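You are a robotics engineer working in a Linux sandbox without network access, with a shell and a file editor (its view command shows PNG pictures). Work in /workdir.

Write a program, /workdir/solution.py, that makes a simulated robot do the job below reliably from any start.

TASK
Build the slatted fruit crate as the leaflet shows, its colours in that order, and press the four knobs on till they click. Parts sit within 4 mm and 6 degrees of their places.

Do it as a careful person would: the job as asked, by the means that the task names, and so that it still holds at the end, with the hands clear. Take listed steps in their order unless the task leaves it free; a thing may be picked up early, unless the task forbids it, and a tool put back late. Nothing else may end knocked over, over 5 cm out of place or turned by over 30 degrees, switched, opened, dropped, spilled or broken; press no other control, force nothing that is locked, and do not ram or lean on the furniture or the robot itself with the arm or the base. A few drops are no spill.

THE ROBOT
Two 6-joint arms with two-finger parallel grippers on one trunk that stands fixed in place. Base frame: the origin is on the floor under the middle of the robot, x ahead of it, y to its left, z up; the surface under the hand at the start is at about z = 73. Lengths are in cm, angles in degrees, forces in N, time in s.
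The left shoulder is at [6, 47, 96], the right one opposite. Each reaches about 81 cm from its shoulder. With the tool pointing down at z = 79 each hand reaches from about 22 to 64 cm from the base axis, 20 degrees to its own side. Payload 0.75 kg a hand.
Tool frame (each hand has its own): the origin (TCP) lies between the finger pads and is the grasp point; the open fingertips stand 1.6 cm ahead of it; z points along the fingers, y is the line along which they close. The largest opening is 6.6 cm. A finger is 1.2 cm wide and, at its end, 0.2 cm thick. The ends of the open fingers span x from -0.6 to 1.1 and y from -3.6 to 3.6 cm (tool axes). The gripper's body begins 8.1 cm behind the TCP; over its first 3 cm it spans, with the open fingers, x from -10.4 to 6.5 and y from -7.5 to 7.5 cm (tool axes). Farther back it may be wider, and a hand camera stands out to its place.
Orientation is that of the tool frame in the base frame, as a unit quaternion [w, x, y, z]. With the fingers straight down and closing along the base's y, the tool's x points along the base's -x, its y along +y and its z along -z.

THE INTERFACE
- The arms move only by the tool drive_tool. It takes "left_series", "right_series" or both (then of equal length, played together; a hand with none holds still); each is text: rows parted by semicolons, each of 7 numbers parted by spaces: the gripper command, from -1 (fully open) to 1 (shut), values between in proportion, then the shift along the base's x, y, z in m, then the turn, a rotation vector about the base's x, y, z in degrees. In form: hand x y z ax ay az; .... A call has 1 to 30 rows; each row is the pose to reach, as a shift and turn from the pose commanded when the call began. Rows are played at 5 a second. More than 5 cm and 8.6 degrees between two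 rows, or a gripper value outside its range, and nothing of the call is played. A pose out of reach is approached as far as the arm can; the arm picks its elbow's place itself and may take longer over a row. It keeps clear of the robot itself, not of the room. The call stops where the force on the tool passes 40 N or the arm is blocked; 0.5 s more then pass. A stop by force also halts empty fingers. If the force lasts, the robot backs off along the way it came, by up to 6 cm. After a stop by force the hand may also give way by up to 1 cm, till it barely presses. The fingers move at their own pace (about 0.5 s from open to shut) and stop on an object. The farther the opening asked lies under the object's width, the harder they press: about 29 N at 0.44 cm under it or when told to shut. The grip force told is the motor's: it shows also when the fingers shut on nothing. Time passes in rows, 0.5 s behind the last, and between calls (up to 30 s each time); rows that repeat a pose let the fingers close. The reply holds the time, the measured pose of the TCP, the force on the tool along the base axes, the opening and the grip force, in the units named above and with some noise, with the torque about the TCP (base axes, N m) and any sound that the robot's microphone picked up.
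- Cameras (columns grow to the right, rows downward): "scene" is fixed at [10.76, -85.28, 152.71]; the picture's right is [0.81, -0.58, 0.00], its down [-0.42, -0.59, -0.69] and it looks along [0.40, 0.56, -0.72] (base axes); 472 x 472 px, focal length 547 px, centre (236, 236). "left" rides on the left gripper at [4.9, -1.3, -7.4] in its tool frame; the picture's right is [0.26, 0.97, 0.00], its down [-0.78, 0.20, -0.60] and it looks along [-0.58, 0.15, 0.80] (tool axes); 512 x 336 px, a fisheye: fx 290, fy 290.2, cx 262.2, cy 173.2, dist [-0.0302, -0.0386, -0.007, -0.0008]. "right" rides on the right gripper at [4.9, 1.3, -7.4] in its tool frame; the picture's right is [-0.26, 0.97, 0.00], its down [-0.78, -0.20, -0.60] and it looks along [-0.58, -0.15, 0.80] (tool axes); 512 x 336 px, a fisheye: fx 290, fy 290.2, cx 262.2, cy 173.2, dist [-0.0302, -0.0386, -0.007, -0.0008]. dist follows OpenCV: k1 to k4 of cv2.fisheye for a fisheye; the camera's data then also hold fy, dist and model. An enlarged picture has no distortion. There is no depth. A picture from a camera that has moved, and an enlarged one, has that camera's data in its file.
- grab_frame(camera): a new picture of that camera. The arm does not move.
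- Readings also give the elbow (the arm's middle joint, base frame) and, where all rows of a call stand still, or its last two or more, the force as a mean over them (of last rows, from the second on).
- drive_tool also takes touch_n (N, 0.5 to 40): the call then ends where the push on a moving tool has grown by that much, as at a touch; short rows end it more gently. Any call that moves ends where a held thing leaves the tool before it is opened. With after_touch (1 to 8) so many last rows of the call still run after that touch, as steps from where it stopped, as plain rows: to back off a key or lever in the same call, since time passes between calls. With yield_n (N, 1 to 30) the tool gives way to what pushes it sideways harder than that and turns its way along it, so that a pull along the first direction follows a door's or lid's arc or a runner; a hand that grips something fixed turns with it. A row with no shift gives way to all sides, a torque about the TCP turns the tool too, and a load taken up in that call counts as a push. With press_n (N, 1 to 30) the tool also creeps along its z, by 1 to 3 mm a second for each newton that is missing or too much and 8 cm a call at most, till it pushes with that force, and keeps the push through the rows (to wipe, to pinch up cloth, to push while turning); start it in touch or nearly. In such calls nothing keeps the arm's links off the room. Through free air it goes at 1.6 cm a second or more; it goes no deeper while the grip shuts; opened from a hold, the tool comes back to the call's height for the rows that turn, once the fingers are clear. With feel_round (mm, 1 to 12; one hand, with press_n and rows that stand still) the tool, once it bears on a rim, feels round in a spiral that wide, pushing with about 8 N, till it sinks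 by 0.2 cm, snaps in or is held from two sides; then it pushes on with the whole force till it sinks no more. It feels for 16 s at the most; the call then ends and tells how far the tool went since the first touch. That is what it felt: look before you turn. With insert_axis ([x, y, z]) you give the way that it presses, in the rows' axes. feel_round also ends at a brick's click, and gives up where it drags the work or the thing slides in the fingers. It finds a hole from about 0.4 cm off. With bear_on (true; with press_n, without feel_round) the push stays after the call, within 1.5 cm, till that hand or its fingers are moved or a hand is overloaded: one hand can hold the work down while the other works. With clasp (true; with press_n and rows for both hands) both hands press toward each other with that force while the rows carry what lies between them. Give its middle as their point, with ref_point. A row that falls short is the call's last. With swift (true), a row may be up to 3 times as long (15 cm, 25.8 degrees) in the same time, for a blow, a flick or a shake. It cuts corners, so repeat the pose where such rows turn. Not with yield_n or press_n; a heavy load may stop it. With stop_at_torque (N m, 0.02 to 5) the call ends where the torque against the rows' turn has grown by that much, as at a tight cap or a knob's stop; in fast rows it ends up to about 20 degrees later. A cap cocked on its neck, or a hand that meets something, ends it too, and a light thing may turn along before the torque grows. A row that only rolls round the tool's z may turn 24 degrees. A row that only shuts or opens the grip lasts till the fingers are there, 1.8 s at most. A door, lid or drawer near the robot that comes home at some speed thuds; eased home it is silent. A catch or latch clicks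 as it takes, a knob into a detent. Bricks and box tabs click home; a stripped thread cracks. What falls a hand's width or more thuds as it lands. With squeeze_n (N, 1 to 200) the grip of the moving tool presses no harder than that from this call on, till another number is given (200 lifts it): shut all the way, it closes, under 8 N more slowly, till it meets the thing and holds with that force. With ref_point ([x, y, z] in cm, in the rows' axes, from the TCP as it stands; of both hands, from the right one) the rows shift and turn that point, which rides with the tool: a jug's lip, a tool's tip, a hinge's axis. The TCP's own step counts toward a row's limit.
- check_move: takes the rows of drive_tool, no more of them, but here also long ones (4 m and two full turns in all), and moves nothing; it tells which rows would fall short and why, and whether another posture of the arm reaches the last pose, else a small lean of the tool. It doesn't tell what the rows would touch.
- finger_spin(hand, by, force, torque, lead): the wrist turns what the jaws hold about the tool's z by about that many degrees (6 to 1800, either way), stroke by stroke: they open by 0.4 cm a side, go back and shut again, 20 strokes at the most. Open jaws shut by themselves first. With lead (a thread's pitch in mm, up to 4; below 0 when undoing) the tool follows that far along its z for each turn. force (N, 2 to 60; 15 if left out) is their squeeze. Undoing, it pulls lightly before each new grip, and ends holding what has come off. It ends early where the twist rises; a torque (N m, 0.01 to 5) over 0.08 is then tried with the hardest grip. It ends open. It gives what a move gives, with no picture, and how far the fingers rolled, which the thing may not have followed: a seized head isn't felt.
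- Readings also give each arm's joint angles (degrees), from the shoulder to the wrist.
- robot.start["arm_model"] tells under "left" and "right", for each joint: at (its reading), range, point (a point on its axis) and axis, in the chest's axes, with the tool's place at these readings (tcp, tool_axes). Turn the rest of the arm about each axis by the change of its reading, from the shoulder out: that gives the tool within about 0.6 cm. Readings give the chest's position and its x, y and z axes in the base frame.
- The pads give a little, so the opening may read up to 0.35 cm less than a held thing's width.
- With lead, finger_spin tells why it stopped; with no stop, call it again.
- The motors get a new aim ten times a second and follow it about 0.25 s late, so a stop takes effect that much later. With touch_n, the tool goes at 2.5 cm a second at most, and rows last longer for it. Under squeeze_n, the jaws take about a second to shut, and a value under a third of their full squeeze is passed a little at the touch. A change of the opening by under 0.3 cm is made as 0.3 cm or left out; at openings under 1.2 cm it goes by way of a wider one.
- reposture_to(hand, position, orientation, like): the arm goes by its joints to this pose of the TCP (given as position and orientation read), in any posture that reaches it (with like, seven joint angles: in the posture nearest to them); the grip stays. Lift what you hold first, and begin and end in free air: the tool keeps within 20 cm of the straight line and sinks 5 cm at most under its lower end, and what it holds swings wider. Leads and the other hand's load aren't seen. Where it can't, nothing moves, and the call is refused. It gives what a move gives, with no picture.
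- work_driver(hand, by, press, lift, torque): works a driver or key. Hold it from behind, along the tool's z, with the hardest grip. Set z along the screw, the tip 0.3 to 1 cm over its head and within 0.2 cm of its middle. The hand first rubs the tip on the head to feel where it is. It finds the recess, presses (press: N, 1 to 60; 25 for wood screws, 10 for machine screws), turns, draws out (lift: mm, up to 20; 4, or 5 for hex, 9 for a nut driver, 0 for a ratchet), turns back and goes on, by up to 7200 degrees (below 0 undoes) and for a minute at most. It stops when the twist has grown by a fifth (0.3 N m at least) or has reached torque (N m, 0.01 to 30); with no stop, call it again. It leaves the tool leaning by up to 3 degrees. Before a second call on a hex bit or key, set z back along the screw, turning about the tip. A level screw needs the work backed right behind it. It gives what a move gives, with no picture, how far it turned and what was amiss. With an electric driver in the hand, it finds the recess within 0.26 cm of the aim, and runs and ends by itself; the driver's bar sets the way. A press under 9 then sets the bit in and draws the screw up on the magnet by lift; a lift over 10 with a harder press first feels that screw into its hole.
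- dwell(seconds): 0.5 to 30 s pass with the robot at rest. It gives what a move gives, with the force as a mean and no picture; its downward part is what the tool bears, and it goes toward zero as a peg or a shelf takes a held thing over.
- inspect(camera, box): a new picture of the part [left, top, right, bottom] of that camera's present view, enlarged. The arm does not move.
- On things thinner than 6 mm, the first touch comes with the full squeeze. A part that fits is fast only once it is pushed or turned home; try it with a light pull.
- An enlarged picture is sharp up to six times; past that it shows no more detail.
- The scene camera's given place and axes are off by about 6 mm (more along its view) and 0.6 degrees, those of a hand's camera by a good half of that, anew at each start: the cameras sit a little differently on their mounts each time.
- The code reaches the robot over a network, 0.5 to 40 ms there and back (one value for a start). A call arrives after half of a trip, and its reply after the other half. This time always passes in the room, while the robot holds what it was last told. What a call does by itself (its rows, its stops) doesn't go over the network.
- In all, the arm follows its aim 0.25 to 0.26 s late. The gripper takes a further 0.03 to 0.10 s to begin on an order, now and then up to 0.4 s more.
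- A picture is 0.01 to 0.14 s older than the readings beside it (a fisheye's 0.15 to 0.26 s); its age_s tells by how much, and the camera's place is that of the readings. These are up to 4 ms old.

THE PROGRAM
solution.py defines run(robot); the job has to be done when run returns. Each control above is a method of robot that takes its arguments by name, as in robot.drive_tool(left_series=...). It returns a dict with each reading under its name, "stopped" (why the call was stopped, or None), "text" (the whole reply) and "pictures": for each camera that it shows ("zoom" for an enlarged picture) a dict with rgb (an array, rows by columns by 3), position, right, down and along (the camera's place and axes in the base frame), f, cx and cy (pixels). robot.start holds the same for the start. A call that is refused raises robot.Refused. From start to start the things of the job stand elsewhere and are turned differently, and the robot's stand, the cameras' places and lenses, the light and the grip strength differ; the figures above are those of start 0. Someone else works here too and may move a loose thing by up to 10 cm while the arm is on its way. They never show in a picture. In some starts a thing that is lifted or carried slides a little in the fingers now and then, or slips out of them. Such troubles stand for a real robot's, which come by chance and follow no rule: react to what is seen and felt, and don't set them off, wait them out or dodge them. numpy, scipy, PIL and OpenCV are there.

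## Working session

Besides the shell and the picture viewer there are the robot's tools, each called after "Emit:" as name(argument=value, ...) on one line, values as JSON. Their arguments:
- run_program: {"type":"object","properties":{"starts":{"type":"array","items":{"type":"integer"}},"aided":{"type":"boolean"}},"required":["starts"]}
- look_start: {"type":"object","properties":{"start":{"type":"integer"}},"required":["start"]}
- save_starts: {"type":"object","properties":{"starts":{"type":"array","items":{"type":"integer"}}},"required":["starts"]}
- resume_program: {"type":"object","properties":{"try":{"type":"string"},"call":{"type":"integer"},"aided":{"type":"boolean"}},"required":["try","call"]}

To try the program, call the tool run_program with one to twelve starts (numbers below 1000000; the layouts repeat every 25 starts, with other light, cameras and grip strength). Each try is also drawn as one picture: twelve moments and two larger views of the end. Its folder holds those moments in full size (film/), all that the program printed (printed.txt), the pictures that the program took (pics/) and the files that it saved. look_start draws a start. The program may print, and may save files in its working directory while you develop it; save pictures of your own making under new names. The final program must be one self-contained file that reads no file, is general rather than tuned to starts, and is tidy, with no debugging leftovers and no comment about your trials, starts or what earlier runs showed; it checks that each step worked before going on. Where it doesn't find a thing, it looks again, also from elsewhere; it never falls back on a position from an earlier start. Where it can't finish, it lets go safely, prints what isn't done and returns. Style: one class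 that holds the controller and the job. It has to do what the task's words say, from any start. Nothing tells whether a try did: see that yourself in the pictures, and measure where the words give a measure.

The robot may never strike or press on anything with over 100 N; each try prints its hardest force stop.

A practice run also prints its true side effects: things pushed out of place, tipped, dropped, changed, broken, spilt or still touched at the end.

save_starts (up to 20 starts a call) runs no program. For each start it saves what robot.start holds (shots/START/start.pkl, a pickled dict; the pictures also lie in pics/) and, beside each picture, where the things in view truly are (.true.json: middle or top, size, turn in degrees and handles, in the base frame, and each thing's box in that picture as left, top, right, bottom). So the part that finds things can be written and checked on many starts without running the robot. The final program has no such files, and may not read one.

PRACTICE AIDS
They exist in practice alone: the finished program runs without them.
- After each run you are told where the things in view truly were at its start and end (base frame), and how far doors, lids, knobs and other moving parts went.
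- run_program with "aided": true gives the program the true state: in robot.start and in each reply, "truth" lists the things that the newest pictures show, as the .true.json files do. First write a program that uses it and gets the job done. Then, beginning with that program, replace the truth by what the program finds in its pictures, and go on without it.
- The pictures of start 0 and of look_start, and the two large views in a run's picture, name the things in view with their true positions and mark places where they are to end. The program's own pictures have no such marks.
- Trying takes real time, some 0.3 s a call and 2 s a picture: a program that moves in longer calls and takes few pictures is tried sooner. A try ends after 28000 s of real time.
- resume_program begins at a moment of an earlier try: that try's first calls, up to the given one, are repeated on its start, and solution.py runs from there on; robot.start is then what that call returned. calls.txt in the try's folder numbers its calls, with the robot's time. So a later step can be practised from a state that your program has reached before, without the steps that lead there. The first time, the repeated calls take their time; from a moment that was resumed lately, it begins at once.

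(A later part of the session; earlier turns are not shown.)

```bash
cd /workdir; cat src/f_hand.py src/g_job.py; cat dev/hook.py dev/build.sh dev/m1.py dev/sb.py dev/fv.py
```

```text
    # Surveying

    def tour(self, stride):
        """Pictures of the whole table from every so many of the hands' viewpoints, then from the scene camera."""
        views = []
        for arm in (self.right, self.left):
            for x, y, z, yaw, pitch, roll in VIEWPOINTS[arm.hand][::stride]:
                self.visit(arm, frame(about(2, yaw * RAD) @ about(1, pitch * RAD) @ about(0, roll * RAD) @ DOWN, [x, y, z]), OPEN)
                views.append(self.look(arm))
        self.park(self.left)
        tiles = [self.robot.inspect(camera="scene", box=[x, y, x + 157, y + 157]) for x in (0, 157, 314) for y in (0, 157, 314)]
        return views + [self.new_view(tile["pictures"]["zoom"], None) for tile in tiles]

    def survey(self, stride):
        """Maps everything anew; the first survey also calibrates the arms and the cameras."""
        first = self.crate is None
        views = self.tour(1 if first else stride)
        if first:
            self.calibrate(views)
            self.balance_white(views)
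        shares = self.top_view(views)
        if first:
            self.map_furniture(shares)
        self.parts = [part for part in self.parts if part.state == "built"]
        self.map_crate(shares, views)
        self.map_seats(views)
        self.map_parts(shares, views)
        if first:
            self.map_floor()
        for part in self.parts:
            if (part.kind, part.state) == ("knob", "loose") and (lying(part.pose) or part.quality < 0.78):
                self.study(part, views)

    def study(self, knob, views):
        """Looks at a knob closely from several sides, to see which way its bore points."""
        place, tops = knob.pose[:3, 3], self.heights(2.0)
        tools = frame(about(2, np.arange(0, 360, 60) * RAD) @ DOWN, place) @ frame(place=[4, 0, -9])
        free = [np.isfinite(self.strain(arm, tools)) & (self.clearance(tools, OPEN, tops) > 2) for arm in (self.right, self.left)]
        arm, free = max(zip((self.right, self.left), free), key=lambda pair: pair[1].sum())
        close = []
        for tool in tools[free][:4]:
            self.visit(arm, tool, OPEN)
            close.append(self.enlarge(self.look(arm), place, 2.5))
        for _ in range(2):
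            self.recognise(knob, place[:2], 0.0, close if len(close) > 1 else close + views)
            for view in close:
                seen = self.fit(knob, [view], knob.pose, (0.2, 0.2, 0.05, 0.1, 0.1, 0.1), (0.3, 0.2))[0]
                view.pose = shifted(view.pose, (knob.pose - seen)[:3, 3])

    def confirm(self, part, views, doubt=(0.5, 0.5, 0.1, 2, 0.5, 3), guesses=()):
        if part.kind == "knob":
            views = [self.enlarge(views[0], part.pose[:3, 3], 2.5)]
        if self.relocate(part, views, doubt, guesses) < (0.6 if part.kind == "knob" else 0.4):
            raise Setback(f"the {part.colour} {part.kind} part is not where it should be")

    def check_hold(self, arm, view):
        """Measures how the held part sits in the fingers, in which it may have slid or drooped."""
        part, pads = arm.load, frame(place=[0.42, 0, 1])
        part.pose = view.tool @ arm.hold
        if part.kind == "knob":
            self.confirm(part, [view], (0.3, 0.3, 0.2, 3, 3, 3))
        else:
            slides, droops = combos((0, -1.2, 1.2), (0, -7, 7, -15, 15))[:, 1:]
            guesses = view.tool @ pads @ frame(about(1, droops * RAD)) @ inverse(pads) @ arm.hold
            self.confirm(part, [view], (0.5, 0.2, 0.3, 3, 4, 2), guesses @ frame(place=np.outer(slides, [1, 0, 0])))
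        arm.hold = inverse(view.tool) @ part.pose

    # Handling

    def pick(self, plan):
        arm, part = plan.arm, plan.part
        grasp = inverse(part.pose) @ plan.tool
        self.visit(arm, self.raised(arm, plan.tool, 5.5), plan.opening)
        self.confirm(part, [self.look(arm)])
        tool = part.pose @ grasp
        arm.source = shifted(tool, (plan.tool[2, 3] - tool[2, 3]) * UP)
        if not self.sink(arm, arm.source, (3.2, 1.8, 0.6, 0.15, 0)) or abs(self.grip(arm, 0) - plan.width) > 0.6:
            self.botched.append(plan.tool)
            raise Setback(f"the fingers missed the {part.colour} {part.kind} part")
        arm.load, arm.hold, part.state = part, plan.hold, "held"
        self.lift(arm, 1.5, 4, pace=0.5)
        self.check_hold(arm, self.look(arm))

    def release(self, arm):
        arm.load.state, arm.load = "loose", None
        self.grip(arm, self.now[arm.hand + "_opening"] + 1.4)

    def put(self, arm, goal, rest):
        part, tool = arm.load, goal @ inverse(arm.hold)
        tool = shifted(tool, max(0.1, 0.2 - self.clearance(tool, 3.4, self.heights(0))) * UP)
        self.visit(arm, self.raised(arm, tool, 3.5))
        self.sink(arm, tool, (1.5, 0.5, 0.1))
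        self.release(arm)
        part.pose = rest
        if abs(roll_of(goal) - roll_of(rest)) > 0.1:
            tool = self.tool(arm)
            self.lead(arm, shifted(tool, tool[:3, 2] * [-4, -4, 0] + 0.3 * UP), 0.4)
        self.lift(arm, 2.5, 5.5)
        self.confirm(part, [self.look(arm)], (0.7, 0.7, 0.1, 2, 0.5, 4))

    def lay_down(self, arm, aside):
        """Lays the held part on the best free place that the hold allows, or else back where it came from."""
        goals, rests, costs = self.spots(arm.load, aside)
        grasp = Record(tools=[None], holds=arm.hold[None], opening=[None], cost=np.zeros(1), width=2.2)
        plan = self.cheapest(arm, arm.load, goals, costs, False, grasp)
        self.put(arm, *((plan.goal, rests[plan.number]) if plan else 2 * [arm.source @ arm.hold]))

    def move(self, plan):
        self.pick(plan)
        self.lay_down(plan.arm, plan.aside)

    def pull(self, pull):
        """Slides the crate floor along a path, holding one of its beams lightly."""
        arm = self.right
        self.visit(arm, self.raised(arm, self.crate.pose @ pull.grip, 6), 4.2)
        self.confirm(self.crate, [self.look(arm)], (0.5, 0.5, 0.05, 0.2, 0.2, 3))
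        if not self.sink(arm, self.crate.pose @ pull.grip, (3.2, 1.8, 0.6, 0.15, 0)):
            raise Setback("the fingers did not get round the crate floor's beam")
        if abs(self.grip(arm, 0, squeeze_n=9) - 2.4) > 0.7:
            raise Setback("the fingers missed the crate floor")
        for end in pull.path[1:]:
            self.lead(arm, end @ pull.grip, 0.4)
        self.crate.pose = pull.path[-1]
        self.grip(arm, 4.2, squeeze_n=200)
        self.lift(arm, 3, 6, 9, 12)
        self.confirm(self.crate, [self.look(arm)], (1, 1, 0.05, 0.2, 0.2, 5))

    def sight(self, arm):
        """Measures the held part, if any, and the crate in one picture."""
        view = self.look(arm)
        if arm.load:
            self.check_hold(arm, view)
        self.confirm(self.crate, [view], (0.3, 0.3, 0.08, 0.25, 0.25, 1.5))
        return view

    def miss(self, pose, kind, seat):
        """Where the holes of a part in this pose are, measured from their seat, in the base's axes."""
        holes = spine_of(kind)[::10]
        return carry(pose, holes) - carry(self.crate.pose @ seat, holes)

    def aim_at(self, arm, seat, rise):
        return shifted(self.crate.pose @ seat, rise * UP) @ inverse(arm.hold)

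    def align(self, arm, seat, tips):
        """Brings the held part's holes just over the posts' tips."""
        for rise in (1.6, 1.1, 0.8, 0.6, 0.45, 0.35, 0.3, 0.25):
            self.lead(arm, self.aim_at(arm, seat, tips + rise))
            if rise < 0.7 and length(self.miss(self.tool(arm) @ arm.hold, arm.load.kind, seat)[:, :2]).max() < 0.09:
                break

    def engage(self, arm, seat, tips):
        """Sets the held slat on its two posts; tells whether both have come through."""
        self.lead(arm, self.aim_at(arm, seat, tips + 2.5))
        self.sight(arm)
        self.align(arm, seat, tips)
        if not self.sink(arm, self.aim_at(arm, seat, tips), (0.1, -0.3, -0.8, -1.4, -2.0), 0.4):
            return False
        self.sight(arm)
        miss = self.miss(arm.load.pose, arm.load.kind, seat)
        return miss[:, 2].max() < tips - 1 and length(miss[:, :2]).max() < 0.5

    def thread(self, arm, seat):
        part, tips = arm.load, POST_TOP + THICK / 2 - seat[2, 3]
        self.visit(arm, self.aim_at(arm, seat, tips + 4))
        for _ in range(4):
            if self.engage(arm, seat, tips):
                break
            self.lift(arm, 1, 2.5, 5, pace=0.5)
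        else:
            raise Setback("the slat does not go onto the posts")
        lowest = max(0.15, 0.2 - self.clearance(self.aim_at(arm, seat, 0), 3.6, self.heights(0.6)))
        self.sink(arm, self.aim_at(arm, seat, 0), np.linspace(tips - 2, lowest, int((tips - 2 - lowest) / 1.5) + 2)[1:], 0.8)
        self.release(arm)
        self.lift(arm, *np.linspace(0, tips - lowest + 3, 5)[1:])
        self.check_seat(arm, part, seat)

    def check_seat(self, arm, part, seat):
        part.pose = self.crate.pose @ seat
        view = self.sight(arm)
        part.pose = self.crate.pose @ seat
        self.confirm(part, [view], (0.05, 0.05, 0.5, 1, 3, 0.3))
        if abs(self.miss(part.pose, part.kind, seat)).max() > 0.35:
            raise Setback(f"the {part.colour} {part.kind} part is not down in its place")
        part.state, part.seat = "built", seat

    def press_on(self, arm, seat):
        part, tips = arm.load, POST_TOP + 1.1 - seat[2, 3]
        self.visit(arm, self.aim_at(arm, seat, tips + 6))
        self.lead(arm, self.aim_at(arm, seat, tips + 4))
        self.sight(arm)
        self.lead(arm, self.aim_at(arm, seat, tips + 2.5))
        self.align(arm, seat, tips)
        for rise in (tips - 0.1, tips - 0.5, tips - 0.9, 0.2, 0, -0.1, -0.1, -0.15, -0.15, -0.15, -0.2, -0.2, -0.2):
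            self.lead(arm, self.aim_at(arm, seat, rise))
            self.miss(self.tool(arm) @ arm.hold, part.kind, seat)
            if "click" in self.now["text"] or self.now[arm.hand + "_ft_force"][2] > 32:
                break
        self.release(arm)
        self.lift(arm, 1.5, 3, 6)
        self.check_seat(arm, part, seat)

    def build_in(self, plan, seat):
        self.pick(plan)
        (self.press_on if plan.part.kind == "knob" else self.thread)(plan.arm, seat)

    def recover(self):
        """Gets both hands empty and clear of the work."""
        self.reserved[:] = False
        for arm in (self.right, self.left):
            if arm.parked:
                continue
            if arm.load and self.now[arm.hand + "_opening"] < 0.6:
                arm.load.state, arm.load = "loose", None
            if arm.load:
                self.lift(arm, 1.5, 3)
                holes = carry(inverse(self.crate.pose) @ self.tool(arm) @ arm.hold, spine_of(arm.load.kind)[::10])
                if length(holes[:, None, :2] - POSTS[:, :2]).min() < 1:
                    self.lift(arm, *np.linspace(0, max(1, POST_TOP + 3 - holes[:, 2].min()), 6)[1:], pace=0.5)
                self.lay_down(arm, False)
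            else:
                self.grip(arm, min(OPEN, max(3.6, self.now[arm.hand + "_opening"])), squeeze_n=200)
                self.lift(arm, 2, 5)
    # The job

    def place_crate(self):
        """Clears a way for the crate floor and draws it to where it is built."""
        stuck = []
        for _ in range(6):
            pull = self.plan_pull(stuck)
            if not pull.needed:
                break
            corridor = np.any([self.cover(self.crate, 0, pose) for pose in pull.path], 0)
            for part in sorted(pull.crowd, key=lambda part: (part.kind == "knob", part.pose[1, 3])):
                if not any(part is other for other in stuck):
                    self.reserved = corridor | self.cover(self.crate, 0.5 if part.kind == "short" else 4, pull.path[-1])
                    plan = self.plan_move([part], aside=True)
                    if plan is None:
                        stuck.append(part)
                        break
                    self.move(plan)
            else:
                self.pull(pull)
                stuck = []
        self.reserved[:] = False

    def free_seats(self, step):
        built = [part.seat[:3, 3] for part in self.parts if part.state == "built"]
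        return [seat for seat in step.seats if all(length(seat[:3, 3] - place) > 1 for place in built)]

    def complete(self, step):
        """Fills the seats of one step of the leaflet."""
        for _ in range(14):
            seats = self.free_seats(step)
            if not seats:
                return
            turns = np.arange(0, 360, 15 if step.kind == "knob" else 180) * RAD
            seats = (np.array(seats)[:, None] @ frame(about(2, turns))).reshape(-1, 4, 4)
            parts = [part for part in self.parts if (part.kind, part.colour, part.state) == (step.kind, step.colour, "loose")]
            plans = [self.cheapest(self.right, part, self.crate.pose @ seats, np.zeros(len(seats)), True)
                     for part in parts if not lying(part.pose)]
            plan = min(filter(None, plans), key=lambda plan: plan.cost, default=None)
            if plan:
                self.build_in(plan, seats[plan.number])
                continue
            plan = self.plan_move(parts)
            if plan is None:
                raise Setback(f"no {step.colour} {step.kind} part can be reached")
            self.move(plan)
        raise Setback("the parts do not come within reach")

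    def build(self):
        for attempt in range(12):
            try:
                self.recover()
                self.survey(2 - (attempt + 1) % 2)
                if not any(part.state == "built" for part in self.parts):
                    self.place_crate()
                for step in STEPS:
                    self.complete(step)
                break
            except (Setback, self.robot.Refused) as trouble:
                print("Setback:", trouble)
        self.park(self.right)


# ---- dev instrumentation (never part of the final program)
import pickle, time, traceback, os
np.set_printoptions(precision=2, suppress=True, linewidth=200)
LOG = open('log.txt', 'w'); FITS = []; CALLS = [0]
def log(*w): print(*w, file=LOG, flush=True)
class Counting:
    def __init__(s, r): s.r = r; s.start = r.start; s.Refused = r.Refused
    def __getattr__(s, n):
        f = getattr(s.r, n)
        def g(**k):
            CALLS[0] += 1; r = f(**k)
            if n == 'drive_tool' or n == 'dwell':
                ex = {a: b for a, b in r.items() if a not in s.start and a not in ('pictures', 'truth', 'text') and b and 'joints allow' not in a and 'mean' not in a}
                if ex: log('   !reply', ex)
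            return r
        return g
def state(m): return pickle.dumps({k: v for k, v in m.__dict__.items() if k not in ('robot', 'now')})
def wrap_method(name, before=None, after=None):
    f = getattr(CrateBuilder, name)
    def g(m, *a, **k):
        if before: before(m, *a, **k)
        r = f(m, *a, **k)
        if after: after(m, r, *a, **k)
        return r
    setattr(CrateBuilder, name, g)
_fit = CrateBuilder.fit
def fit(m, part, views, pose, doubt, reaches, *a):
    r = _fit(m, part, views, pose, doubt, reaches, *a)
    if len(views) <= 2:
        d = step_of(inverse(pose) @ r[0]) / [1, 1, 1, RAD, RAD, RAD]
        things = [Record(**{k: v for k, v in t.__dict__.items()}) for t in m.things()]
        me = [i for i, t in enumerate(m.things()) if t is part]
        FITS.append(dict(things=things, me=me[0] if me else None, kind=part.kind, colour=part.colour, views=views, pose=pose, doubt=doubt, reaches=reaches, out=r, balance=m.balance))
        log(f'   fit#{len(FITS)-1} {part.kind} {part.state} q {r[1]:.2f} n {r[2]} d', d)
    return r
CrateBuilder.fit = fit
def T(m): return f"[{CALLS[0]} t{m.now['time']:.0f}]"
def b_pick(m, pl):
    t = pl.tool; log(T(m), 'pick', pl.arm.hand, pl.part.kind, pl.part.colour, pl.part.pose[:3, 3], 'roll %.0f z' % (roll_of(pl.part.pose) / RAD), t[:3, 2], 'off %.1f cost %.1f' % (inverse(pl.hold)[0, 3], pl.cost))
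wrap_method('pick', b_pick)
wrap_method('put', lambda m, arm, goal, *a: log(T(m), 'put', goal[:3, 3], 'yaw %.0f roll %.0f' % (yaw_of(goal) / RAD, roll_of(goal) / RAD)))
wrap_method('pull', lambda m, p: log(T(m), 'pull', p.path[0][:2, 3], p.path[-1][:2, 3], '%.0f %.0f' % (yaw_of(p.path[0]) / RAD, yaw_of(p.path[-1]) / RAD), p.grip[:3, 3], p.grip[:3, 2]))
wrap_method('thread', lambda m, arm, seat: log(T(m), 'thread', seat[:3, 3]))
wrap_method('press_on', lambda m, arm, seat: log(T(m), 'press', seat[:3, 3]))
wrap_method('study', None, lambda m, r, k, *a: log(T(m), 'study', k.pose[:3, 3], k.pose[:3, 2], '%.2f' % k.quality))
_init = Setback.__init__
def s_init(s, w): _init(s, w); log('[%d] SETBACK' % CALLS[0], w, '<'.join(f.name for f in traceback.extract_stack()[::-1] if f.name not in ('g', 's_init'))[:70])
Setback.__init__ = s_init
wrap_method('grip', None, lambda m, r, arm, o, **k: log('   grip', round(o, 1), r, m.now[arm.hand + '_finger_force']))
def a_lead(m, r, arm, poses, *a, **k):
    g = np.reshape(poses, (-1, 4, 4))[-1]; t = m.tool(arm)
    log('     lead z %.2f err' % g[2, 3], t[:3, 3] - g[:3, 3], turn_of(t[:3, :3] @ g[:3, :3].T) / RAD, 'lag', arm.lag / RAD, 'F', np.array(m.now[arm.hand + '_ft_force']))
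wrap_method('lead', None, a_lead)
wrap_method('miss', None, lambda m, r, *a: log('   miss', r.ravel()))
def a_survey(m, r, *a):
    log(T(m), 'survey', len(m.parts), 'mat', m.mat[:2, 3], 'crate', m.crate.pose[:2, 3], 'minq %.2f' % min(getattr(p, 'quality', 1) for p in m.parts), 'built', sum(p.state == 'built' for p in m.parts))
wrap_method('survey', None, a_survey)
def a_tour(m, views, *a): pickle.dump((m.__dict__ | dict(robot=None, now=None), views), open('views%d.pkl' % CALLS[0], 'wb'))
wrap_method('tour', None, a_tour)
def checkpoint(m, *a): open('state%d.pkl' % CALLS[0], 'wb').write(state(m))
wrap_method('complete', checkpoint); wrap_method('place_crate', checkpoint); wrap_method('recover', checkpoint)
def run(robot):
    robot = Counting(robot); t0 = time.time()
    if RESUME:
        m = CrateBuilder.__new__(CrateBuilder); m.__dict__ = pickle.load(open(RESUME, 'rb')); m.robot, m.now = robot, robot.start
        CALLS[0] = int(RESUME.split('state')[-1][:-4])
    else: m = CrateBuilder(robot)
    try: main(m)
    except Exception as e:
        log(' < '.join(f'{f.name}:{f.lineno}' for f in traceback.extract_tb(e.__traceback__)[::-1] if f.name != 'g'), repr(e)); print('FAILED', T(m), repr(e))
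    print('built', sum(p.state == 'built' for p in m.parts), T(m), 'real %.0f' % (time.time() - t0))
    open('last.pkl', 'wb').write(state(m)); pickle.dump(FITS, open('fits.pkl', 'wb'))
#!/bin/bash
# usage: build.sh [main.py [state.pkl]]   (no argument: the final program)
cd /workdir; cat src/[a-p]_*.py > solution.py
if [ -n "$1" ]; then echo "RESUME = '$2'" >> solution.py; cat dev/hook.py $1 >> solution.py; fi
python -m py_compile solution.py && wc -l solution.py
def main(m):
    m.build()
# sb.py run [n] [which...]: the lines before each setback
import sys,glob
L=open(glob.glob(f'/workdir/runs/{sys.argv[1]}*/log.txt')[0]).read().split('\n'); n=int(sys.argv[2]) if len(sys.argv)>2 else 3
W=[int(a) for a in sys.argv[3:]]; k=0
for i,l in enumerate(L):
    if 'SETBACK' in l:
        if not W or k in W:
            last=next((x for x in L[i::-1] if x.startswith('[') and 'SETBACK' not in x),'')
            print(f'--{k} L{i+1}',last[:130])
            for x in L[max(0,i-n):i+1]: print(' '.join(x.split())[:150])
        k+=1
# fv.py run fit[:view] ... : overlays of logged fits (green model outline, red found edges); r = refit with the present code
exec(open('/workdir/dev/off.py').read())
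def loadfits(run): return pickle.load(open(glob.glob(f'/workdir/runs/{run}*/fits.pkl')[0],'rb'))
def world(f):
    m=CrateBuilder.__new__(CrateBuilder); m.balance=f['balance']; T=f['things']
    m.crate=next((t for t in T if t.kind=='crate'),None); m.parts=[t for t in T if t.kind!='crate']
    return m,(T[f['me']] if f['me'] is not None else Record(kind=f['kind'],colour=f['colour'],state='loose'))
def overlay(m,p,pose,v,z):
    im=cv2.resize(v.rgb,None,fx=z,fy=z,interpolation=cv2.INTER_CUBIC); P=lambda a: np.int32((pixels(v,a)+.5)*z-.5)
    mem=[(p,np.eye(4))]+[(o,o.seat) for o in m.parts if p is m.crate and o.state=='built']
    for o,seat in mem:
        e=m.edge_shifts(o,pose@seat,v,0.2,m.solids(o,pose[:3,3]),.03)
        if e is None: continue
        for a,b,s,ol in zip(P(e.place),P(e.place+e.across*e.shift[:,None]),e.strength,e.outline):
            cv2.circle(im,tuple(a),2,(0,255,0) if ol else (0,255,255),1)
            if s>.3: cv2.circle(im,tuple(b),1,(255,0,0),-1)
    return im
if __name__=='__main__':
    ims=[]; F=None
    for a in sys.argv[1:]:
        if '_' in a: F=loadfits(a); continue
        i,_,k=a.rstrip('r').partition(':'); f=F[int(i)]; m,p=world(f); pose=f['out'][0]
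        for v in f['views']:
            if v.arm: v.masks=np.array([planes_of(finger(side,v.opening,.8)) for side in (-1,1)])@inverse(v.tool)
        if a.endswith('r'): r=m.fit(p,f['views'],f['pose'],f['doubt'],f['reaches']); pose=r[0]; print(a,r[1:],step_of(inverse(f['pose'])@pose)/[1,1,1,RAD,RAD,RAD])
        v=f['views'][int(k or 0)]; im=overlay(m,p,pose,v,1.5 if v.dist is not None else 504/v.rgb.shape[0]); cv2.putText(im,a,(5,20),0,.7,(255,255,0),2)
        ims.append(np.pad(im,((0,504-im.shape[0]),(0,768-im.shape[1]),(0,0))))
    ims+=[0*ims[0]]*(len(ims)%2)
    cv2.imwrite('/tmp/m.png',np.vstack([np.hstack(ims[i:i+2]) for i in range(0,len(ims),2)])[...,::-1])
```

```bash
cd /workdir; ls runs/013_start9 | head -60 | tr '\n' ' '; grep -n "SETBACK\|press\|!reply\|survey" runs/013_start9/log.txt | cut -c1-200 | head -70
```

```text
calls.txt film film.png fits.pkl last.pkl log.txt pics printed.txt solution.py state0.pkl state1039.pkl state1067.pkl state1174.pkl state1210.pkl state1275.pkl state1326.pkl state134.pkl state1372.pkl state1467.pkl state1508.pkl state1569.pkl state1603.pkl state1702.pkl state1749.pkl state1798.pkl state1879.pkl state1926.pkl state243.pkl state316.pkl state381.pkl state443.pkl state502.pkl state577.pkl state669.pkl state782.pkl state824.pkl state920.pkl state974.pkl views1023.pkl views1158.pkl views1259.pkl views1455.pkl views1557.pkl views1686.pkl views1798.pkl views1879.pkl views1926.pkl views431.pkl views86.pkl views908.pkl 70:[134 t165] survey 18 mat [ 47.67 -14.67] crate [ 52.32 -14.19] minq 0.54 built 0
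330:[381] SETBACK the fingers missed the blue long part pick<move<complete<build<main<run<<module><_run_code<_run_module_as_ma
358:[443 t497] survey 18 mat [ 47.67 -14.67] crate [ 38.55 -21.26] minq 0.64 built 3
839:[824] SETBACK the fingers missed the pink long part pick<move<complete<build<main<run<<module><_run_code<_run_module_as_ma
878:[920 t965] survey 18 mat [ 47.67 -14.67] crate [ 37.3  -21.68] minq 0.64 built 11
934:[974] SETBACK the wood crate part is not where it should be confirm<sight<check_seat<thread<build_in<complete<build<main<run<<modu
965:[1039 t1100] survey 18 mat [ 47.67 -14.67] crate [ 37.11 -21.82] minq 0.64 built 12
1023:[1067] SETBACK the wood crate part is not where it should be confirm<sight<engage<thread<build_in<complete<build<main<run<<module><
1072:[1174 t1255] survey 18 mat [ 47.67 -14.67] crate [ 36.77 -21.99] minq 0.64 built 12
1143:[1210] SETBACK the teal handle part is not down in its place check_seat<thread<build_in<complete<build<main<run<<module><_run_code<
1174:[1275 t1367] survey 18 mat [ 47.67 -14.67] crate [ 36.64 -22.03] minq 0.64 built 13
1303:[1341 t1434] press [-9.8 -6.8 12.9]
1351:[1372] SETBACK the red knob part is not down in its place check_seat<press_on<build_in<complete<build<main<run<<module><_run_cod
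1390:[1467 t1571] survey 18 mat [ 47.67 -14.67] crate [ 36.29 -22.6 ] minq 0.64 built 15
1403:[1482 t1587] press [ 9.8  6.8 12.9]
1441:[1508] SETBACK the red knob part is not down in its place check_seat<press_on<build_in<complete<build<main<run<<module><_run_cod
1468:[1569 t1680] survey 17 mat [ 47.67 -14.67] crate [ 36.23 -22.79] minq 0.64 built 15
1481:[1584 t1695] press [ 9.8  6.8 12.9]
1490:   !reply {'heard': 'snap'}
1501:   !reply {'heard': 'thud'}
1503:   !reply {'heard': 'thud, thud, thud'}
1507:[1603] SETBACK the red knob part is not where it should be confirm<check_seat<press_on<build_in<complete<build<main<run<<module><
1549:[1702 t1837] survey 17 mat [ 47.67 -14.67] crate [ 36.25 -23.77] minq 0.64 built 16
1562:[1717 t1853] press [-9.8  6.8 12.9]
1587:   !reply {'heard': 'snap'}
1613:[1749] SETBACK the red knob part is not down in its place check_seat<press_on<build_in<complete<build<main<run<<module><_run_cod
1631:[1798 t1934] survey 17 mat [ 47.67 -14.67] crate [ 36.47 -23.9 ] minq 0.64 built 17
1632:[1798] SETBACK no red knob part can be reached complete<build<main<run<<module><_run_code<_run_module_as_main
1658:[1879 t2029] survey 17 mat [ 47.67 -14.67] crate [ 36.5  -23.87] minq 0.64 built 17
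1659:[1879] SETBACK no red knob part can be reached complete<build<main<run<<module><_run_code<_run_module_as_main
1674:[1926 t2089] survey 17 mat [ 47.67 -14.67] crate [ 36.49 -23.9 ] minq 0.64 built 17
1675:[1926] SETBACK no red knob part can be reached complete<build<main<run<<module><_run_code<_run_module_as_main
```

```bash
cd /workdir; sed -n '1296,1351p' runs/013_start9/log.txt | sed 's/  */ /g' | cut -c1-150
```

```text
 lead z 77.78 err [ 0. -0.01 0.03] [ 0.17 -0.07 -0.28] lag [-0.5 0.86 0.21 0.71 -1.06 -0.45] F [2.5 0.8 3.6]
 lead z 76.58 err [-0.11 -0.07 -0.07] [0. 0.37 0.24] lag [-0.08 0.76 0.25 0.39 -1.35 -0.32] F [0.7 0.7 3.3]
 lead z 76.13 err [-0.18 -0.13 -0.18] [-0.29 0.56 -0.23] lag [-0.04 0.51 0.3 0.64 -1.76 -0.42] F [-4.8 -1.5 4.1]
 lead z 75.98 err [ 0. 0.01 -0.14] [ 0.03 -0.36 0.28] lag [-0.07 -1.07 -0.08 0.91 -1.04 -0.43] F [13.2 0.5 -3.1]
 grip 0 2.13 32.7
 lead z 79.83 err [-0.28 0.03 -0.71] [ 0.11 1.18 -0.22] lag [-0.04 -2.06 -0.21 0.56 -1.07 -0.42] F [-1. 0.4 -7.3]
 fit#416 knob held q 0.71 n 25 d [ 0.02 0.12 0.23 -0.08 -2.69 0.23]
[1341 t1434] press [-9.8 -6.8 12.9]
 lead z 95.11 err [0.42 0.17 0.58] [ 0.81 -1.21 -0.01] lag [ 0.11 -1.65 0.77 0.02 -0.62 -0.22] F [12.8 4.6 -0.4]
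 lead z 93.11 err [-0.08 -0.04 0.61] [ 0.46 -0.57 0.22] lag [ 0.22 0.95 0.58 -0.2 -1.11 0.43] F [2. 1.1 4.6]
 fit#417 knob held q 0.70 n 20 d [ 0.06 0.02 0.16 -0.42 -1. -0. ]
 fit#418 crate loose q 0.67 n 89 d [-0.06 0.02 -0.02 0. 0.03 0.33]
 lead z 91.44 err [ 0.02 0.01 -0.13] [ 0.15 -0.02 -0.03] lag [ 0.28 0.85 0.45 -0.33 -0.79 0.49] F [1.6 0.5 5.2]
 lead z 90.54 err [-0.16 -0.04 0.04] [0.06 0. 0.13] lag [ 0.27 1.17 0.04 -0.39 -0.68 0.63] F [2.3 0. 5.5]
 lead z 90.04 err [-0.1 0.03 -0.24] [-0.58 0.29 0.01] lag [-0.03 0.81 0.05 0.06 -0.85 0.15] F [ 0.6 -0.3 3.7]
 lead z 89.74 err [ 0.11 0.05 -0.01] [ 0.31 -0.04 -0.3 ] lag [-0.25 -0.91 0.23 -0. -0.76 -0.13] F [10.5 4.6 -0.4]
 lead z 89.54 err [ 0.08 -0.05 0.11] [-0.05 -0.1 0.05] lag [ 0.16 -0.86 0.4 -0.15 -0.9 -0.05] F [10.5 4. 0.2]
 miss [ 0.08 -0.05 2.11 0.08 -0.05 2.11]
 lead z 89.39 err [-0.1 -0.02 0.05] [ 0.2 -0. 0.06] lag [ 0.21 1. 0.11 -0.11 -0.78 0.4 ] F [3.8 1.5 4.8]
 miss [-0.1 -0.01 1.9 -0.1 -0.01 1.9 ]
 lead z 89.29 err [-0.13 -0.05 -0.13] [-0.22 0.27 0.06] lag [ 0.15 0.92 -0.45 -0.25 -0.88 0.35] F [-10.4 -5. 0.5]
 miss [-0.13 -0.05 1.62 -0.13 -0.05 1.62]
 lead z 89.24 err [-0.05 0.05 -0.1 ] [-0.11 0.25 -0.05] lag [ 0.06 0.71 -0.35 -0.02 -1.06 0.21] F [-10.1 -4.4 1.3]
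 miss [-0.05 0.05 1.6 -0.05 0.05 1.6 ]
 lead z 88.84 err [0.18 0.01 0.2 ] [ 0.17 -0.34 -0.02] lag [-0.18 0.84 0.29 -0.04 -1.04 0.07] F [3.4 1.9 3.6]
 miss [0.18 0.01 1.5 0.18 0.01 1.5 ]
 lead z 88.44 err [-0.02 0.13 -0.01] [ 0.1 -0.11 0.01] lag [ 0. 0.86 0.23 -0.11 -0.87 0.18] F [1.8 0.4 5.4]
 miss [-0.02 0.13 0.89 -0.02 0.13 0.89]
 lead z 88.04 err [-0.02 0.01 0.14] [ 0.08 -0.43 0.17] lag [-0.42 1.27 -0.1 -0.22 -0.51 -0.05] F [1.2 3.5 6. ]
 miss [-0.02 0.01 0.63 -0.02 0.01 0.63]
 lead z 87.74 err [0.01 0.01 0.23] [ 0.1 -0.21 -0.07] lag [-0.42 1.58 -0.49 -0. -0.6 -0.11] F [-6.9 -0.2 6.3]
 miss [0.02 0.02 0.42 0.02 0.02 0.42]
 lead z 87.54 err [-0.01 0. 0.32] [ 0.12 -0.09 0.17] lag [-0.39 1.98 0.01 -0.1 -0.95 0.15] F [-8. -0.9 11.8]
 miss [-0.01 0. 0.32 -0.01 0. 0.32]
 lead z 87.44 err [ 0.08 -0.03 0.36] [-0.02 -0.31 -0.06] lag [-0.37 2.38 0.15 -0.19 -1.23 0.29] F [-4.6 0.7 16.8]
 miss [ 0.08 -0.03 0.25 0.08 -0.03 0.25]
 lead z 87.44 err [ 0.2 -0.03 0.2 ] [ 0.3 -0.56 0.08] lag [-0.19 2.67 0.17 -0. -0.87 0.31] F [-3.3 -1. 20.4]
 miss [ 0.21 -0.03 0.1 0.21 -0.03 0.1 ]
 lead z 87.39 err [ 0.16 -0.03 0.26] [ 0.08 -0.55 -0.04] lag [ 0.21 2.99 0.23 0.17 -0.32 0.48] F [-3.4 -2.6 20.8]
 miss [ 0.17 -0.03 0.1 0.17 -0.03 0.1 ]
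 lead z 87.39 err [ 0.15 -0.03 0.27] [ 0.08 -0.55 -0.04] lag [ 0.27 3.34 0.27 0.34 -0.18 0.15] F [-4.9 -4. 20.5]
 miss [ 0.16 -0.03 0.11 0.16 -0.03 0.11]
 lead z 87.39 err [ 0.13 -0.01 0.25] [ 0.09 -0.44 -0.05] lag [ 0.32 3.63 0.36 0.44 -0.12 0.1 ] F [-3.5 -4.7 24.3]
 miss [ 0.14 -0.01 0.09 0.14 -0.01 0.09]
 lead z 87.34 err [ 0.13 -0.02 0.3 ] [-0.03 -0.43 -0.05] lag [ 0.33 3.94 0.52 0.65 -0.22 -0.04] F [ 0.9 -3.4 28. ]
 miss [ 0.14 -0.02 0.09 0.14 -0.02 0.09]
 lead z 87.34 err [ 0.12 -0.02 0.3 ] [-0.03 -0.42 0.07] lag [ 0.34 4. 0.66 0.86 -0.71 -0.07] F [-7.4 -6.7 28.8]
 miss [ 0.13 -0.02 0.09 0.13 -0.02 0.09]
 lead z 87.34 err [ 0.13 -0.01 0.29] [-0.03 -0.42 0.07] lag [ 0.34 4. 0.83 1.08 -0.8 -0.11] F [-3.3 -5.3 31.7]
 miss [ 0.14 -0.01 0.08 0.14 -0.01 0.08]
 grip 3.4 3.28 0.0
 lead z 93.59 err [-1. 0.1 -2.95] [-1.06 4.68 0.13] lag [ 0.06 -1.12 -0.62 0.19 -0.57 0.1 ] F [-0.3 -0.8 -6.2]
 fit#419 crate loose q 0.46 n 110 d [ 0.02 -0.05 -0.08 -0.06 -0. -0.67]
 fit#420 knob loose q 0.72 n 24 d [ 0.02 -0.02 0.63 0.01 -0.55 -0. ]
 miss [0.02 0.02 0.63 0.02 0.02 0.63]
[1372] SETBACK the red knob part is not down in its place check_seat<press_on<build_in<complete<build<main<run<<module><_run_cod
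```

```bash
cd /workdir; sed -n '1403,1441p;1481,1507p' runs/013_start9/log.txt | sed 's/  */ /g' | cut -c1-150
```

```text
[1482 t1587] press [ 9.8 6.8 12.9]
 lead z 95.00 err [0.26 0.36 1.12] [ 1.24 -0.66 0.14] lag [ 0.28 -1.58 1. 0.2 -1.1 -0.08] F [ 9.2 12.2 2.5]
 lead z 93.00 err [-0.21 0.04 0.67] [ 0.58 -0.17 0.39] lag [ 0.1 0.96 0.95 -0. -1.42 0.44] F [1.3 1.8 4.3]
 fit#429 knob held q 0.80 n 25 d [-0.02 -0.05 -0.03 -1.57 2.41 -0.49]
 fit#430 crate loose q 0.54 n 498 d [-0.03 -0. -0.04 0.06 0.13 -0. ]
 lead z 91.46 err [ 0.06 -0.17 -0.04] [-0.44 -0.31 -0.51] lag [-0.29 1.02 0.8 0.8 -1.47 -0.59] F [0.8 1.9 4.4]
 lead z 90.56 err [-0.09 -0.04 -0.14] [0.14 0.08 0.25] lag [-0.28 1.09 0.39 0.63 -1.06 -0.24] F [0.2 2. 5.1]
 lead z 90.06 err [-0.02 -0.08 -0.18] [-0.2 0.42 0.04] lag [-0.13 0.81 0.42 0.14 -1.25 0.29] F [-0.3 0.7 4.4]
 lead z 89.76 err [-0.02 0.09 -0.07] [-0.06 -0.15 0.05] lag [ 0.04 0.68 0.49 0.32 -1.13 0.1 ] F [0.5 2.3 4.6]
 lead z 89.56 err [-0.03 -0.05 -0.12] [-0.06 -0.14 -0.05] lag [-0.37 0.69 0.21 0.73 -0.83 -0.32] F [1.3 2.6 4.3]
 miss [-0.03 -0.05 1.88 -0.03 -0.05 1.88]
 lead z 88.86 err [-0.01 -0.02 0.22] [ 0.28 0.23 -0.36] lag [-0.2 0.98 0.22 0.34 -1.05 -0.34] F [1.2 2.1 5.1]
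 miss [-0.01 -0.01 1.52 -0.01 -0.01 1.52]
 lead z 88.46 err [ 0.08 -0.08 0.07] [ 0.06 -0.11 0.24] lag [ 0.27 1.13 0.13 0.15 -0.99 -0. ] F [2.8 1.3 5.8]
 miss [ 0.08 -0.08 0.96 0.08 -0.08 0.96]
 lead z 88.06 err [ 0.04 -0. -0.07] [-0.04 -0.1 -0.2 ] lag [ 0.27 1.06 0.1 0.51 -0.86 -0.01] F [3.7 1.5 4.9]
 miss [ 0.04 -0. 0.43 0.04 -0. 0.43]
 lead z 87.76 err [ 0.03 -0. 0.21] [ 0.08 -0.21 0.27] lag [ 0.25 1.34 0.13 0.65 -0.98 -0.08] F [1.7 0.6 7.7]
 miss [ 0.03 -0.01 0.41 0.03 -0.01 0.41]
 lead z 87.56 err [0.07 0.06 0.4 ] [ 0.31 -0.2 0.04] lag [ 0.29 1.78 0.3 0.63 -1.22 0.24] F [ 0.6 -1.7 14.4]
 miss [0.07 0.06 0.4 0.07 0.06 0.4 ]
 lead z 87.46 err [0.04 0.09 0.28] [ 0.67 -0.42 -0.06] lag [ 0.29 2.33 0.04 0.56 -0.71 0.23] F [-0.4 -5. 14.9]
 miss [0.05 0.1 0.18 0.05 0.1 0.18]
 lead z 87.46 err [0.04 0.07 0.19] [ 0.44 -0.31 -0.06] lag [ 0.29 2.67 -0.51 0.3 0.02 0.19] F [-5.8 -9.4 15.4]
 miss [0.05 0.07 0.09 0.05 0.07 0.09]
 lead z 87.41 err [0.05 0.09 0.22] [ 0.08 0.02 -0.06] lag [ 0.3 2.75 -0.15 0.23 -0.37 0.17] F [ -6.6 -10.6 16.9]
 miss [0.05 0.09 0.07 0.05 0.09 0.07]
 lead z 87.41 err [0.06 0.12 0.2 ] [ 0.2 -0.09 -0.06] lag [ 0.29 2.85 0.53 0.18 -0.93 0.12] F [ 2.1 1.4 26.6]
 miss [0.06 0.12 0.05 0.06 0.12 0.05]
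 lead z 87.41 err [0.06 0.11 0.19] [ 0.09 -0.21 -0.06] lag [ 0.22 2.95 0.8 0.32 -1.1 -0.09] F [ 1.4 0. 29.7]
 miss [0.06 0.11 0.04 0.06 0.11 0.04]
 lead z 87.36 err [0.08 0.14 0.26] [ 0.2 -0.2 -0.06] lag [-0.17 3.1 1.13 0.62 -1.29 -0.48] F [ 3. 4.6 34.9]
 miss [0.08 0.14 0.06 0.08 0.14 0.06]
 grip 3.5 3.49 0.1
 lead z 92.21 err [-0.49 -0.66 -2.69] [-2.76 2.48 -0.08] lag [-0. -1.4 -0.54 -0.03 -0.43 0.04] F [-0.4 -0.7 -6.2]
 fit#431 crate loose q 0.58 n 449 d [-0.18 0.06 0.05 0.02 -0.01 0.96]
 fit#432 knob loose q 0.83 n 27 d [ 0.05 -0.04 0.4 -0.32 0.67 -0. ]
 miss [0.05 0.04 0.39 0.05 0.04 0.39]
[1508] SETBACK the red knob part is not down in its place check_seat<press_on<build_in<complete<build<main<run<<module><_run_cod
[1584 t1695] press [ 9.8 6.8 12.9]
 lead z 95.05 err [0.51 0.54 0.62] [ 0.51 -0.68 -0.56] lag [ 0.52 -2.72 2.39 -0.34 -1.99 0.23] F [ 8.4 10.9 -0.2]
 lead z 93.05 err [-0.36 -0.26 0.2 ] [0.06 0.24 0.3 ] lag [ 0.42 -0.29 1.59 -0.34 -2.5 0.51] F [2.4 4.8 4.3]
 fit#441 knob held q 0.83 n 23 d [ 0.01 -0.21 0.29 -1.4 0.6 0.23]
 fit#442 crate loose q 0.63 n 105 d [ 0.05 -0.01 -0. -0.06 -0.19 -0.22]
 lead z 91.29 err [ 0.28 -0.16 0.4 ] [ 0.28 -0.41 -0.09] lag [ 0.44 0.25 1.61 -0.15 -2.6 0.7 ] F [1. 1.6 5.4]
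 lead z 90.39 err [-0.16 0.14 -0.12] [ 0.36 -0.05 -0.12] lag [ 0.56 0.31 1.25 -0.34 -1.97 0.72] F [-1. -0.8 3.4]
 lead z 89.89 err [-0.14 0.09 0.28] [ 0.12 -0.14 0. ] lag [-0.03 0.67 1.31 -0.52 -2.19 0.19] F [-5.3 -5.8 8.1]
 lead z 89.59 err [-0.1 0.11 0.56] [ 0.23 -0.15 0.24] lag [-0.23 1.25 1.61 -0.28 -2.8 0.21] F [-6.2 -4.3 16.4]
 !reply {'heard': 'snap'}
 lead z 89.39 err [-0.03 0.19 0.54] [ 0.58 -0.18 0.02] lag [-0.32 1.81 1.89 -0.48 -3.06 0.21] F [-6. -1.9 21.8]
 miss [-0.03 0.19 2.54 -0.03 0.19 2.54]
 lead z 89.24 err [0.06 0.16 0.41] [ 0.79 -0.3 -0.08] lag [-0.29 2.37 1.89 -0.95 -2.8 0.28] F [-6.4 -1.9 26.3]
 miss [0.06 0.16 2.26 0.06 0.16 2.26]
 lead z 89.14 err [0.05 0.12 0.44] [ 0.68 -0.29 0.04] lag [-0.25 2.96 1.91 -1.12 -2.29 0.68] F [-2.2 4. 26.8]
 miss [0.05 0.12 2.19 0.05 0.12 2.19]
 lead z 89.09 err [0.05 0.02 0.3 ] [ 0.44 -0.38 -0.07] lag [-0.24 3.49 1.74 -1.07 -2.06 0.6 ] F [-5.3 -0.3 28.8]
 miss [0.05 0.02 2. 0.05 0.02 2. ]
 lead z 88.69 err [0.07 0.04 0.62] [ 0.45 -0.38 -0.06] lag [-0.23 4. 1.88 -0.76 -2.78 0.27] F [-9. -6.4 35.9]
 miss [0.07 0.04 1.92 0.07 0.04 1.92]
 !reply {'heard': 'thud'}
 grip 3.4 3.42 1.0
 !reply {'heard': 'thud, thud, thud'}
 lead z 92.32 err [-0.01 -1.15 -3.55] [-4.18 2.44 -0.07] lag [ 0.46 -1.79 0.12 -0.49 -1.69 0.94] F [-1. 0. -7.]
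 fit#443 crate loose q 0.48 n 107 d [ 0.27 0.12 -0.02 0.1 -0.01 3.86]
 fit#444 knob loose q 0.07 n 12 d [-0.03 -0.01 -0.34 -0. 0.05 -0. ]
[1603] SETBACK the red knob part is not where it should be confirm<check_seat<press_on<build_in<complete<build<main<run<<module><
```

```bash
cd /workdir; sed -n '1556,1613p' runs/013_start9/log.txt | sed 's/  */ /g' | cut -c1-150; tail -c 1500 runs/013_start9/printed.txt
```

```text
 lead z 77.30 err [ 0. -0.05 0.06] [0.14 0.24 0.24] lag [ 0.02 0.42 0.63 -0.36 -1.15 0.64] F [0.9 2.5 3.8]
 lead z 76.85 err [-0.02 0.06 0.1 ] [ 0.23 -0.11 -0.31] lag [ 0.31 0.61 0.07 -0.61 -0.93 0.53] F [-0.8 -4.7 4.2]
 lead z 76.70 err [-0.02 0.04 0.02] [ 0.13 -0.17 0.36] lag [ 0.24 0.7 -0.07 -0.52 -0.69 0.53] F [-0.4 -0.6 4.1]
 grip 0 2.14 33.0
 lead z 80.68 err [-0.23 -0.4 -1.12] [-1. 0.41 -0.22] lag [ 0.17 -1.91 -0.63 -0.36 0.21 0.41] F [ 5.1 7.4 -6.4]
 fit#454 knob held q 0.69 n 23 d [-0.03 0.07 -0.3 1.42 0.77 -0.42]
[1717 t1853] press [-9.8 6.8 12.9]
 lead z 95.46 err [ 0.21 -0.18 0.52] [-0.22 -0.55 0.19] lag [-0.07 -0.04 -0.07 0.18 -0.36 0.64] F [-12.1 -10.2 -4.9]
 lead z 93.46 err [0.25 0.16 0.44] [ 0.49 -0.37 -0.26] lag [ 0.37 -0.06 1.22 0.3 -1.03 0.5 ] F [2.4 1.5 3.9]
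 fit#455 knob held q 0.71 n 22 d [ 0.03 0.02 -0.01 -1.29 -1.37 0.09]
 fit#456 crate loose q 0.55 n 461 d [ 0.07 -0.01 0.02 0.1 -0.2 0.06]
 lead z 91.97 err [-0.1 0.07 -0.58] [-0.32 0.72 -0.03] lag [ 0.33 -2.43 1.4 0.05 -1.19 0.25] F [12.7 10.8 -0.6]
 lead z 91.07 err [-0.03 -0.12 -0.21] [-0.38 -0.18 0.37] lag [ 0.24 -2.42 0.96 0.23 -0.88 0.43] F [13.9 12. 0. ]
 lead z 90.57 err [-0.09 -0.11 0.08] [ 0.1 0.01 -0.41] lag [-0.04 -0.44 0.49 0.39 -0.72 0.34] F [7.1 6.3 2.8]
 lead z 90.27 err [ 0. -0.17 0.28] [ 0.2 -0.1 0.17] lag [ 0.14 0.09 -0.27 0.06 -0.69 0.47] F [-6.6 -4.7 -0.8]
 lead z 90.07 err [-0.09 0.1 0.38] [ 0.31 -0.34 0.06] lag [ 0.32 0.64 -0.44 0.06 -0.6 0.61] F [-7.4 -8.4 0.6]
 miss [-0.08 0.11 2.38 -0.08 0.11 2.38]
 lead z 89.92 err [ 0.11 -0.04 0.05] [-0.02 -0.2 -0.15] lag [ 0.04 0.64 -0.37 0.22 -0.55 0.23] F [-5.6 -5.3 1.8]
 miss [ 0.11 -0.04 1.89 0.11 -0.04 1.89]
 lead z 89.82 err [ 0.11 -0.07 -0.1 ] [ 0.1 -0.09 -0.25] lag [ 0.19 0.61 -0.1 0.45 -0.24 0.13] F [3.6 2.5 4.9]
 miss [ 0.11 -0.06 1.65 0.11 -0.06 1.65]
 lead z 89.77 err [-0.18 0.13 -0.08] [-0.11 0.15 0.09] lag [ 0.28 0.52 -0.5 0.42 0.07 -0.02] F [-5.4 -5.7 0.6]
 miss [-0.18 0.13 1.62 -0.18 0.13 1.62]
 lead z 89.72 err [-0.1 0.06 -0.06] [-0.22 0.27 0.2 ] lag [-0.18 0.31 -0.24 0.4 -0.73 0.06] F [-11. -10.7 -0.7]
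 miss [-0.11 0.06 1.59 -0.11 0.06 1.59]
 lead z 89.37 err [0.11 0.1 0.22] [ 0.21 -0.21 -0.02] lag [-0.18 0.36 0.51 0.39 -0.84 0.29] F [2.2 1.9 3.9]
 miss [0.11 0.11 1.52 0.11 0.11 1.52]
 lead z 88.97 err [0.05 0.09 0.22] [ 0.46 0.01 -0.22] lag [-0.08 0.5 0.69 0.02 -0.86 0.28] F [0.6 2.4 6.6]
 miss [0.05 0.1 1.12 0.05 0.1 1.12]
 lead z 88.57 err [0.03 0.06 0.23] [ 0.11 -0.19 0.03] lag [ 0.22 0.7 0.82 -0.16 -0.96 0.24] F [0.2 0.1 7.8]
 miss [0.03 0.06 0.73 0.03 0.06 0.73]
 !reply {'heard': 'snap'}
 lead z 88.27 err [-0. 0.1 0.34] [ 0.1 -0.42 0.04] lag [ 0.04 1.06 0.87 0.06 -1. 0.04] F [ 4.2 4. 15.3]
 miss [0. 0.1 0.54 0. 0.1 0.54]
 lead z 88.07 err [0.01 0.09 0.41] [ 0.45 -0.32 0.06] lag [-0.32 1.58 0.79 0.18 -0.89 -0.12] F [ 3.1 4.7 17.3]
 miss [0.02 0.1 0.41 0.02 0.1 0.41]
 lead z 87.97 err [0. 0.07 0.46] [ 0.34 -0.32 0.06] lag [-0.36 2.12 0.78 -0.09 -0.96 0.15] F [-4.2 -2.1 17.3]
 miss [0.01 0.08 0.36 0.01 0.08 0.36]
 lead z 87.97 err [0.01 0.07 0.17] [ 0.12 -0.19 -0.5 ] lag [-0.42 2.28 0.84 -0.05 -0.95 -0.44] F [-7.3 -4.7 16.8]
 miss [0.02 0.07 0.07 0.02 0.07 0.07]
 lead z 87.92 err [0.02 0.07 0.17] [ 0.23 -0.19 0.42] lag [-0.44 2.48 0.84 -0.1 -0.85 -0.26] F [-7.9 -3.5 18.8]
 miss [0.02 0.07 0.02 0.02 0.07 0.02]
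 lead z 87.92 err [0.01 0.07 0.14] [ 0.23 -0.18 0.42] lag [-0.47 2.67 0.79 -0.15 -0.3 0.38] F [ 3. 4.6 21. ]
 miss [ 0.01 0.07 -0.01 0.01 0.07 -0.01]
 lead z 87.92 err [0. 0.06 0.1 ] [ 0.12 -0.19 -0.5 ] lag [-0.54 2.81 0.73 -0.11 -0.17 -0.19] F [-6.7 -3.1 17.7]
 miss [ 0.01 0.06 -0.05 0.01 0.06 -0.05]
 lead z 87.87 err [0. 0.06 0.14] [ 0.23 -0.19 0.08] lag [-0.57 3.03 0.63 -0.15 0.02 -0.37] F [-5.6 -1.5 20. ]
 miss [ 0. 0.06 -0.06 0. 0.06 -0.06]
 lead z 87.87 err [0.01 0.09 0.11] [-0.09 0.17 0.17] lag [-0.61 2.85 0.77 -0.21 -0.53 0.02] F [-5.7 -1.4 20.8]
 miss [ 0.01 0.08 -0.09 0.01 0.08 -0.09]
 lead z 87.87 err [0.02 0.09 0.07] [0.13 0.05 0.07] lag [-0.61 1.2 1.41 -0.35 -1.06 0.13] F [ 6. 10.2 19.9]
 miss [ 0.02 0.09 -0.13 0.02 0.09 -0.13]
 grip 3.4 3.41 0.1
 lead z 93.95 err [-0.09 -0.82 -3.38] [-2.95 2.79 -0.6 ] lag [-0.11 -2.1 -0.07 -0.03 -0.36 -0.02] F [-2.1 -1. -6.4]
 fit#457 crate loose q 0.49 n 375 d [ 0.12 0.23 0.01 0.04 -0.24 -0.35]
 fit#458 knob loose q 0.73 n 25 d [ 0.03 -0.01 0.59 0.13 -0.32 0.01]
 miss [-0. -0.03 0.59 -0. -0.03 0.59]
[1749] SETBACK the red knob part is not down in its place check_seat<press_on<build_in<complete<build<main<run<<module><_run_cod
Setback: the fingers missed the blue long part
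Setback: the fingers missed the pink long part
Setback: the wood crate part is not where it should be
Setback: the wood crate part is not where it should be
Setback: the teal handle part is not down in its place
Setback: the red knob part is not down in its place
Setback: the red knob part is not down in its place
Setback: the red knob part is not where it should be
Setback: the red knob part is not down in its place
Setback: no red knob part can be reached
Setback: no red knob part can be reached
Setback: no red knob part can be reached
built 17 [1926 t2089] real 2690
```

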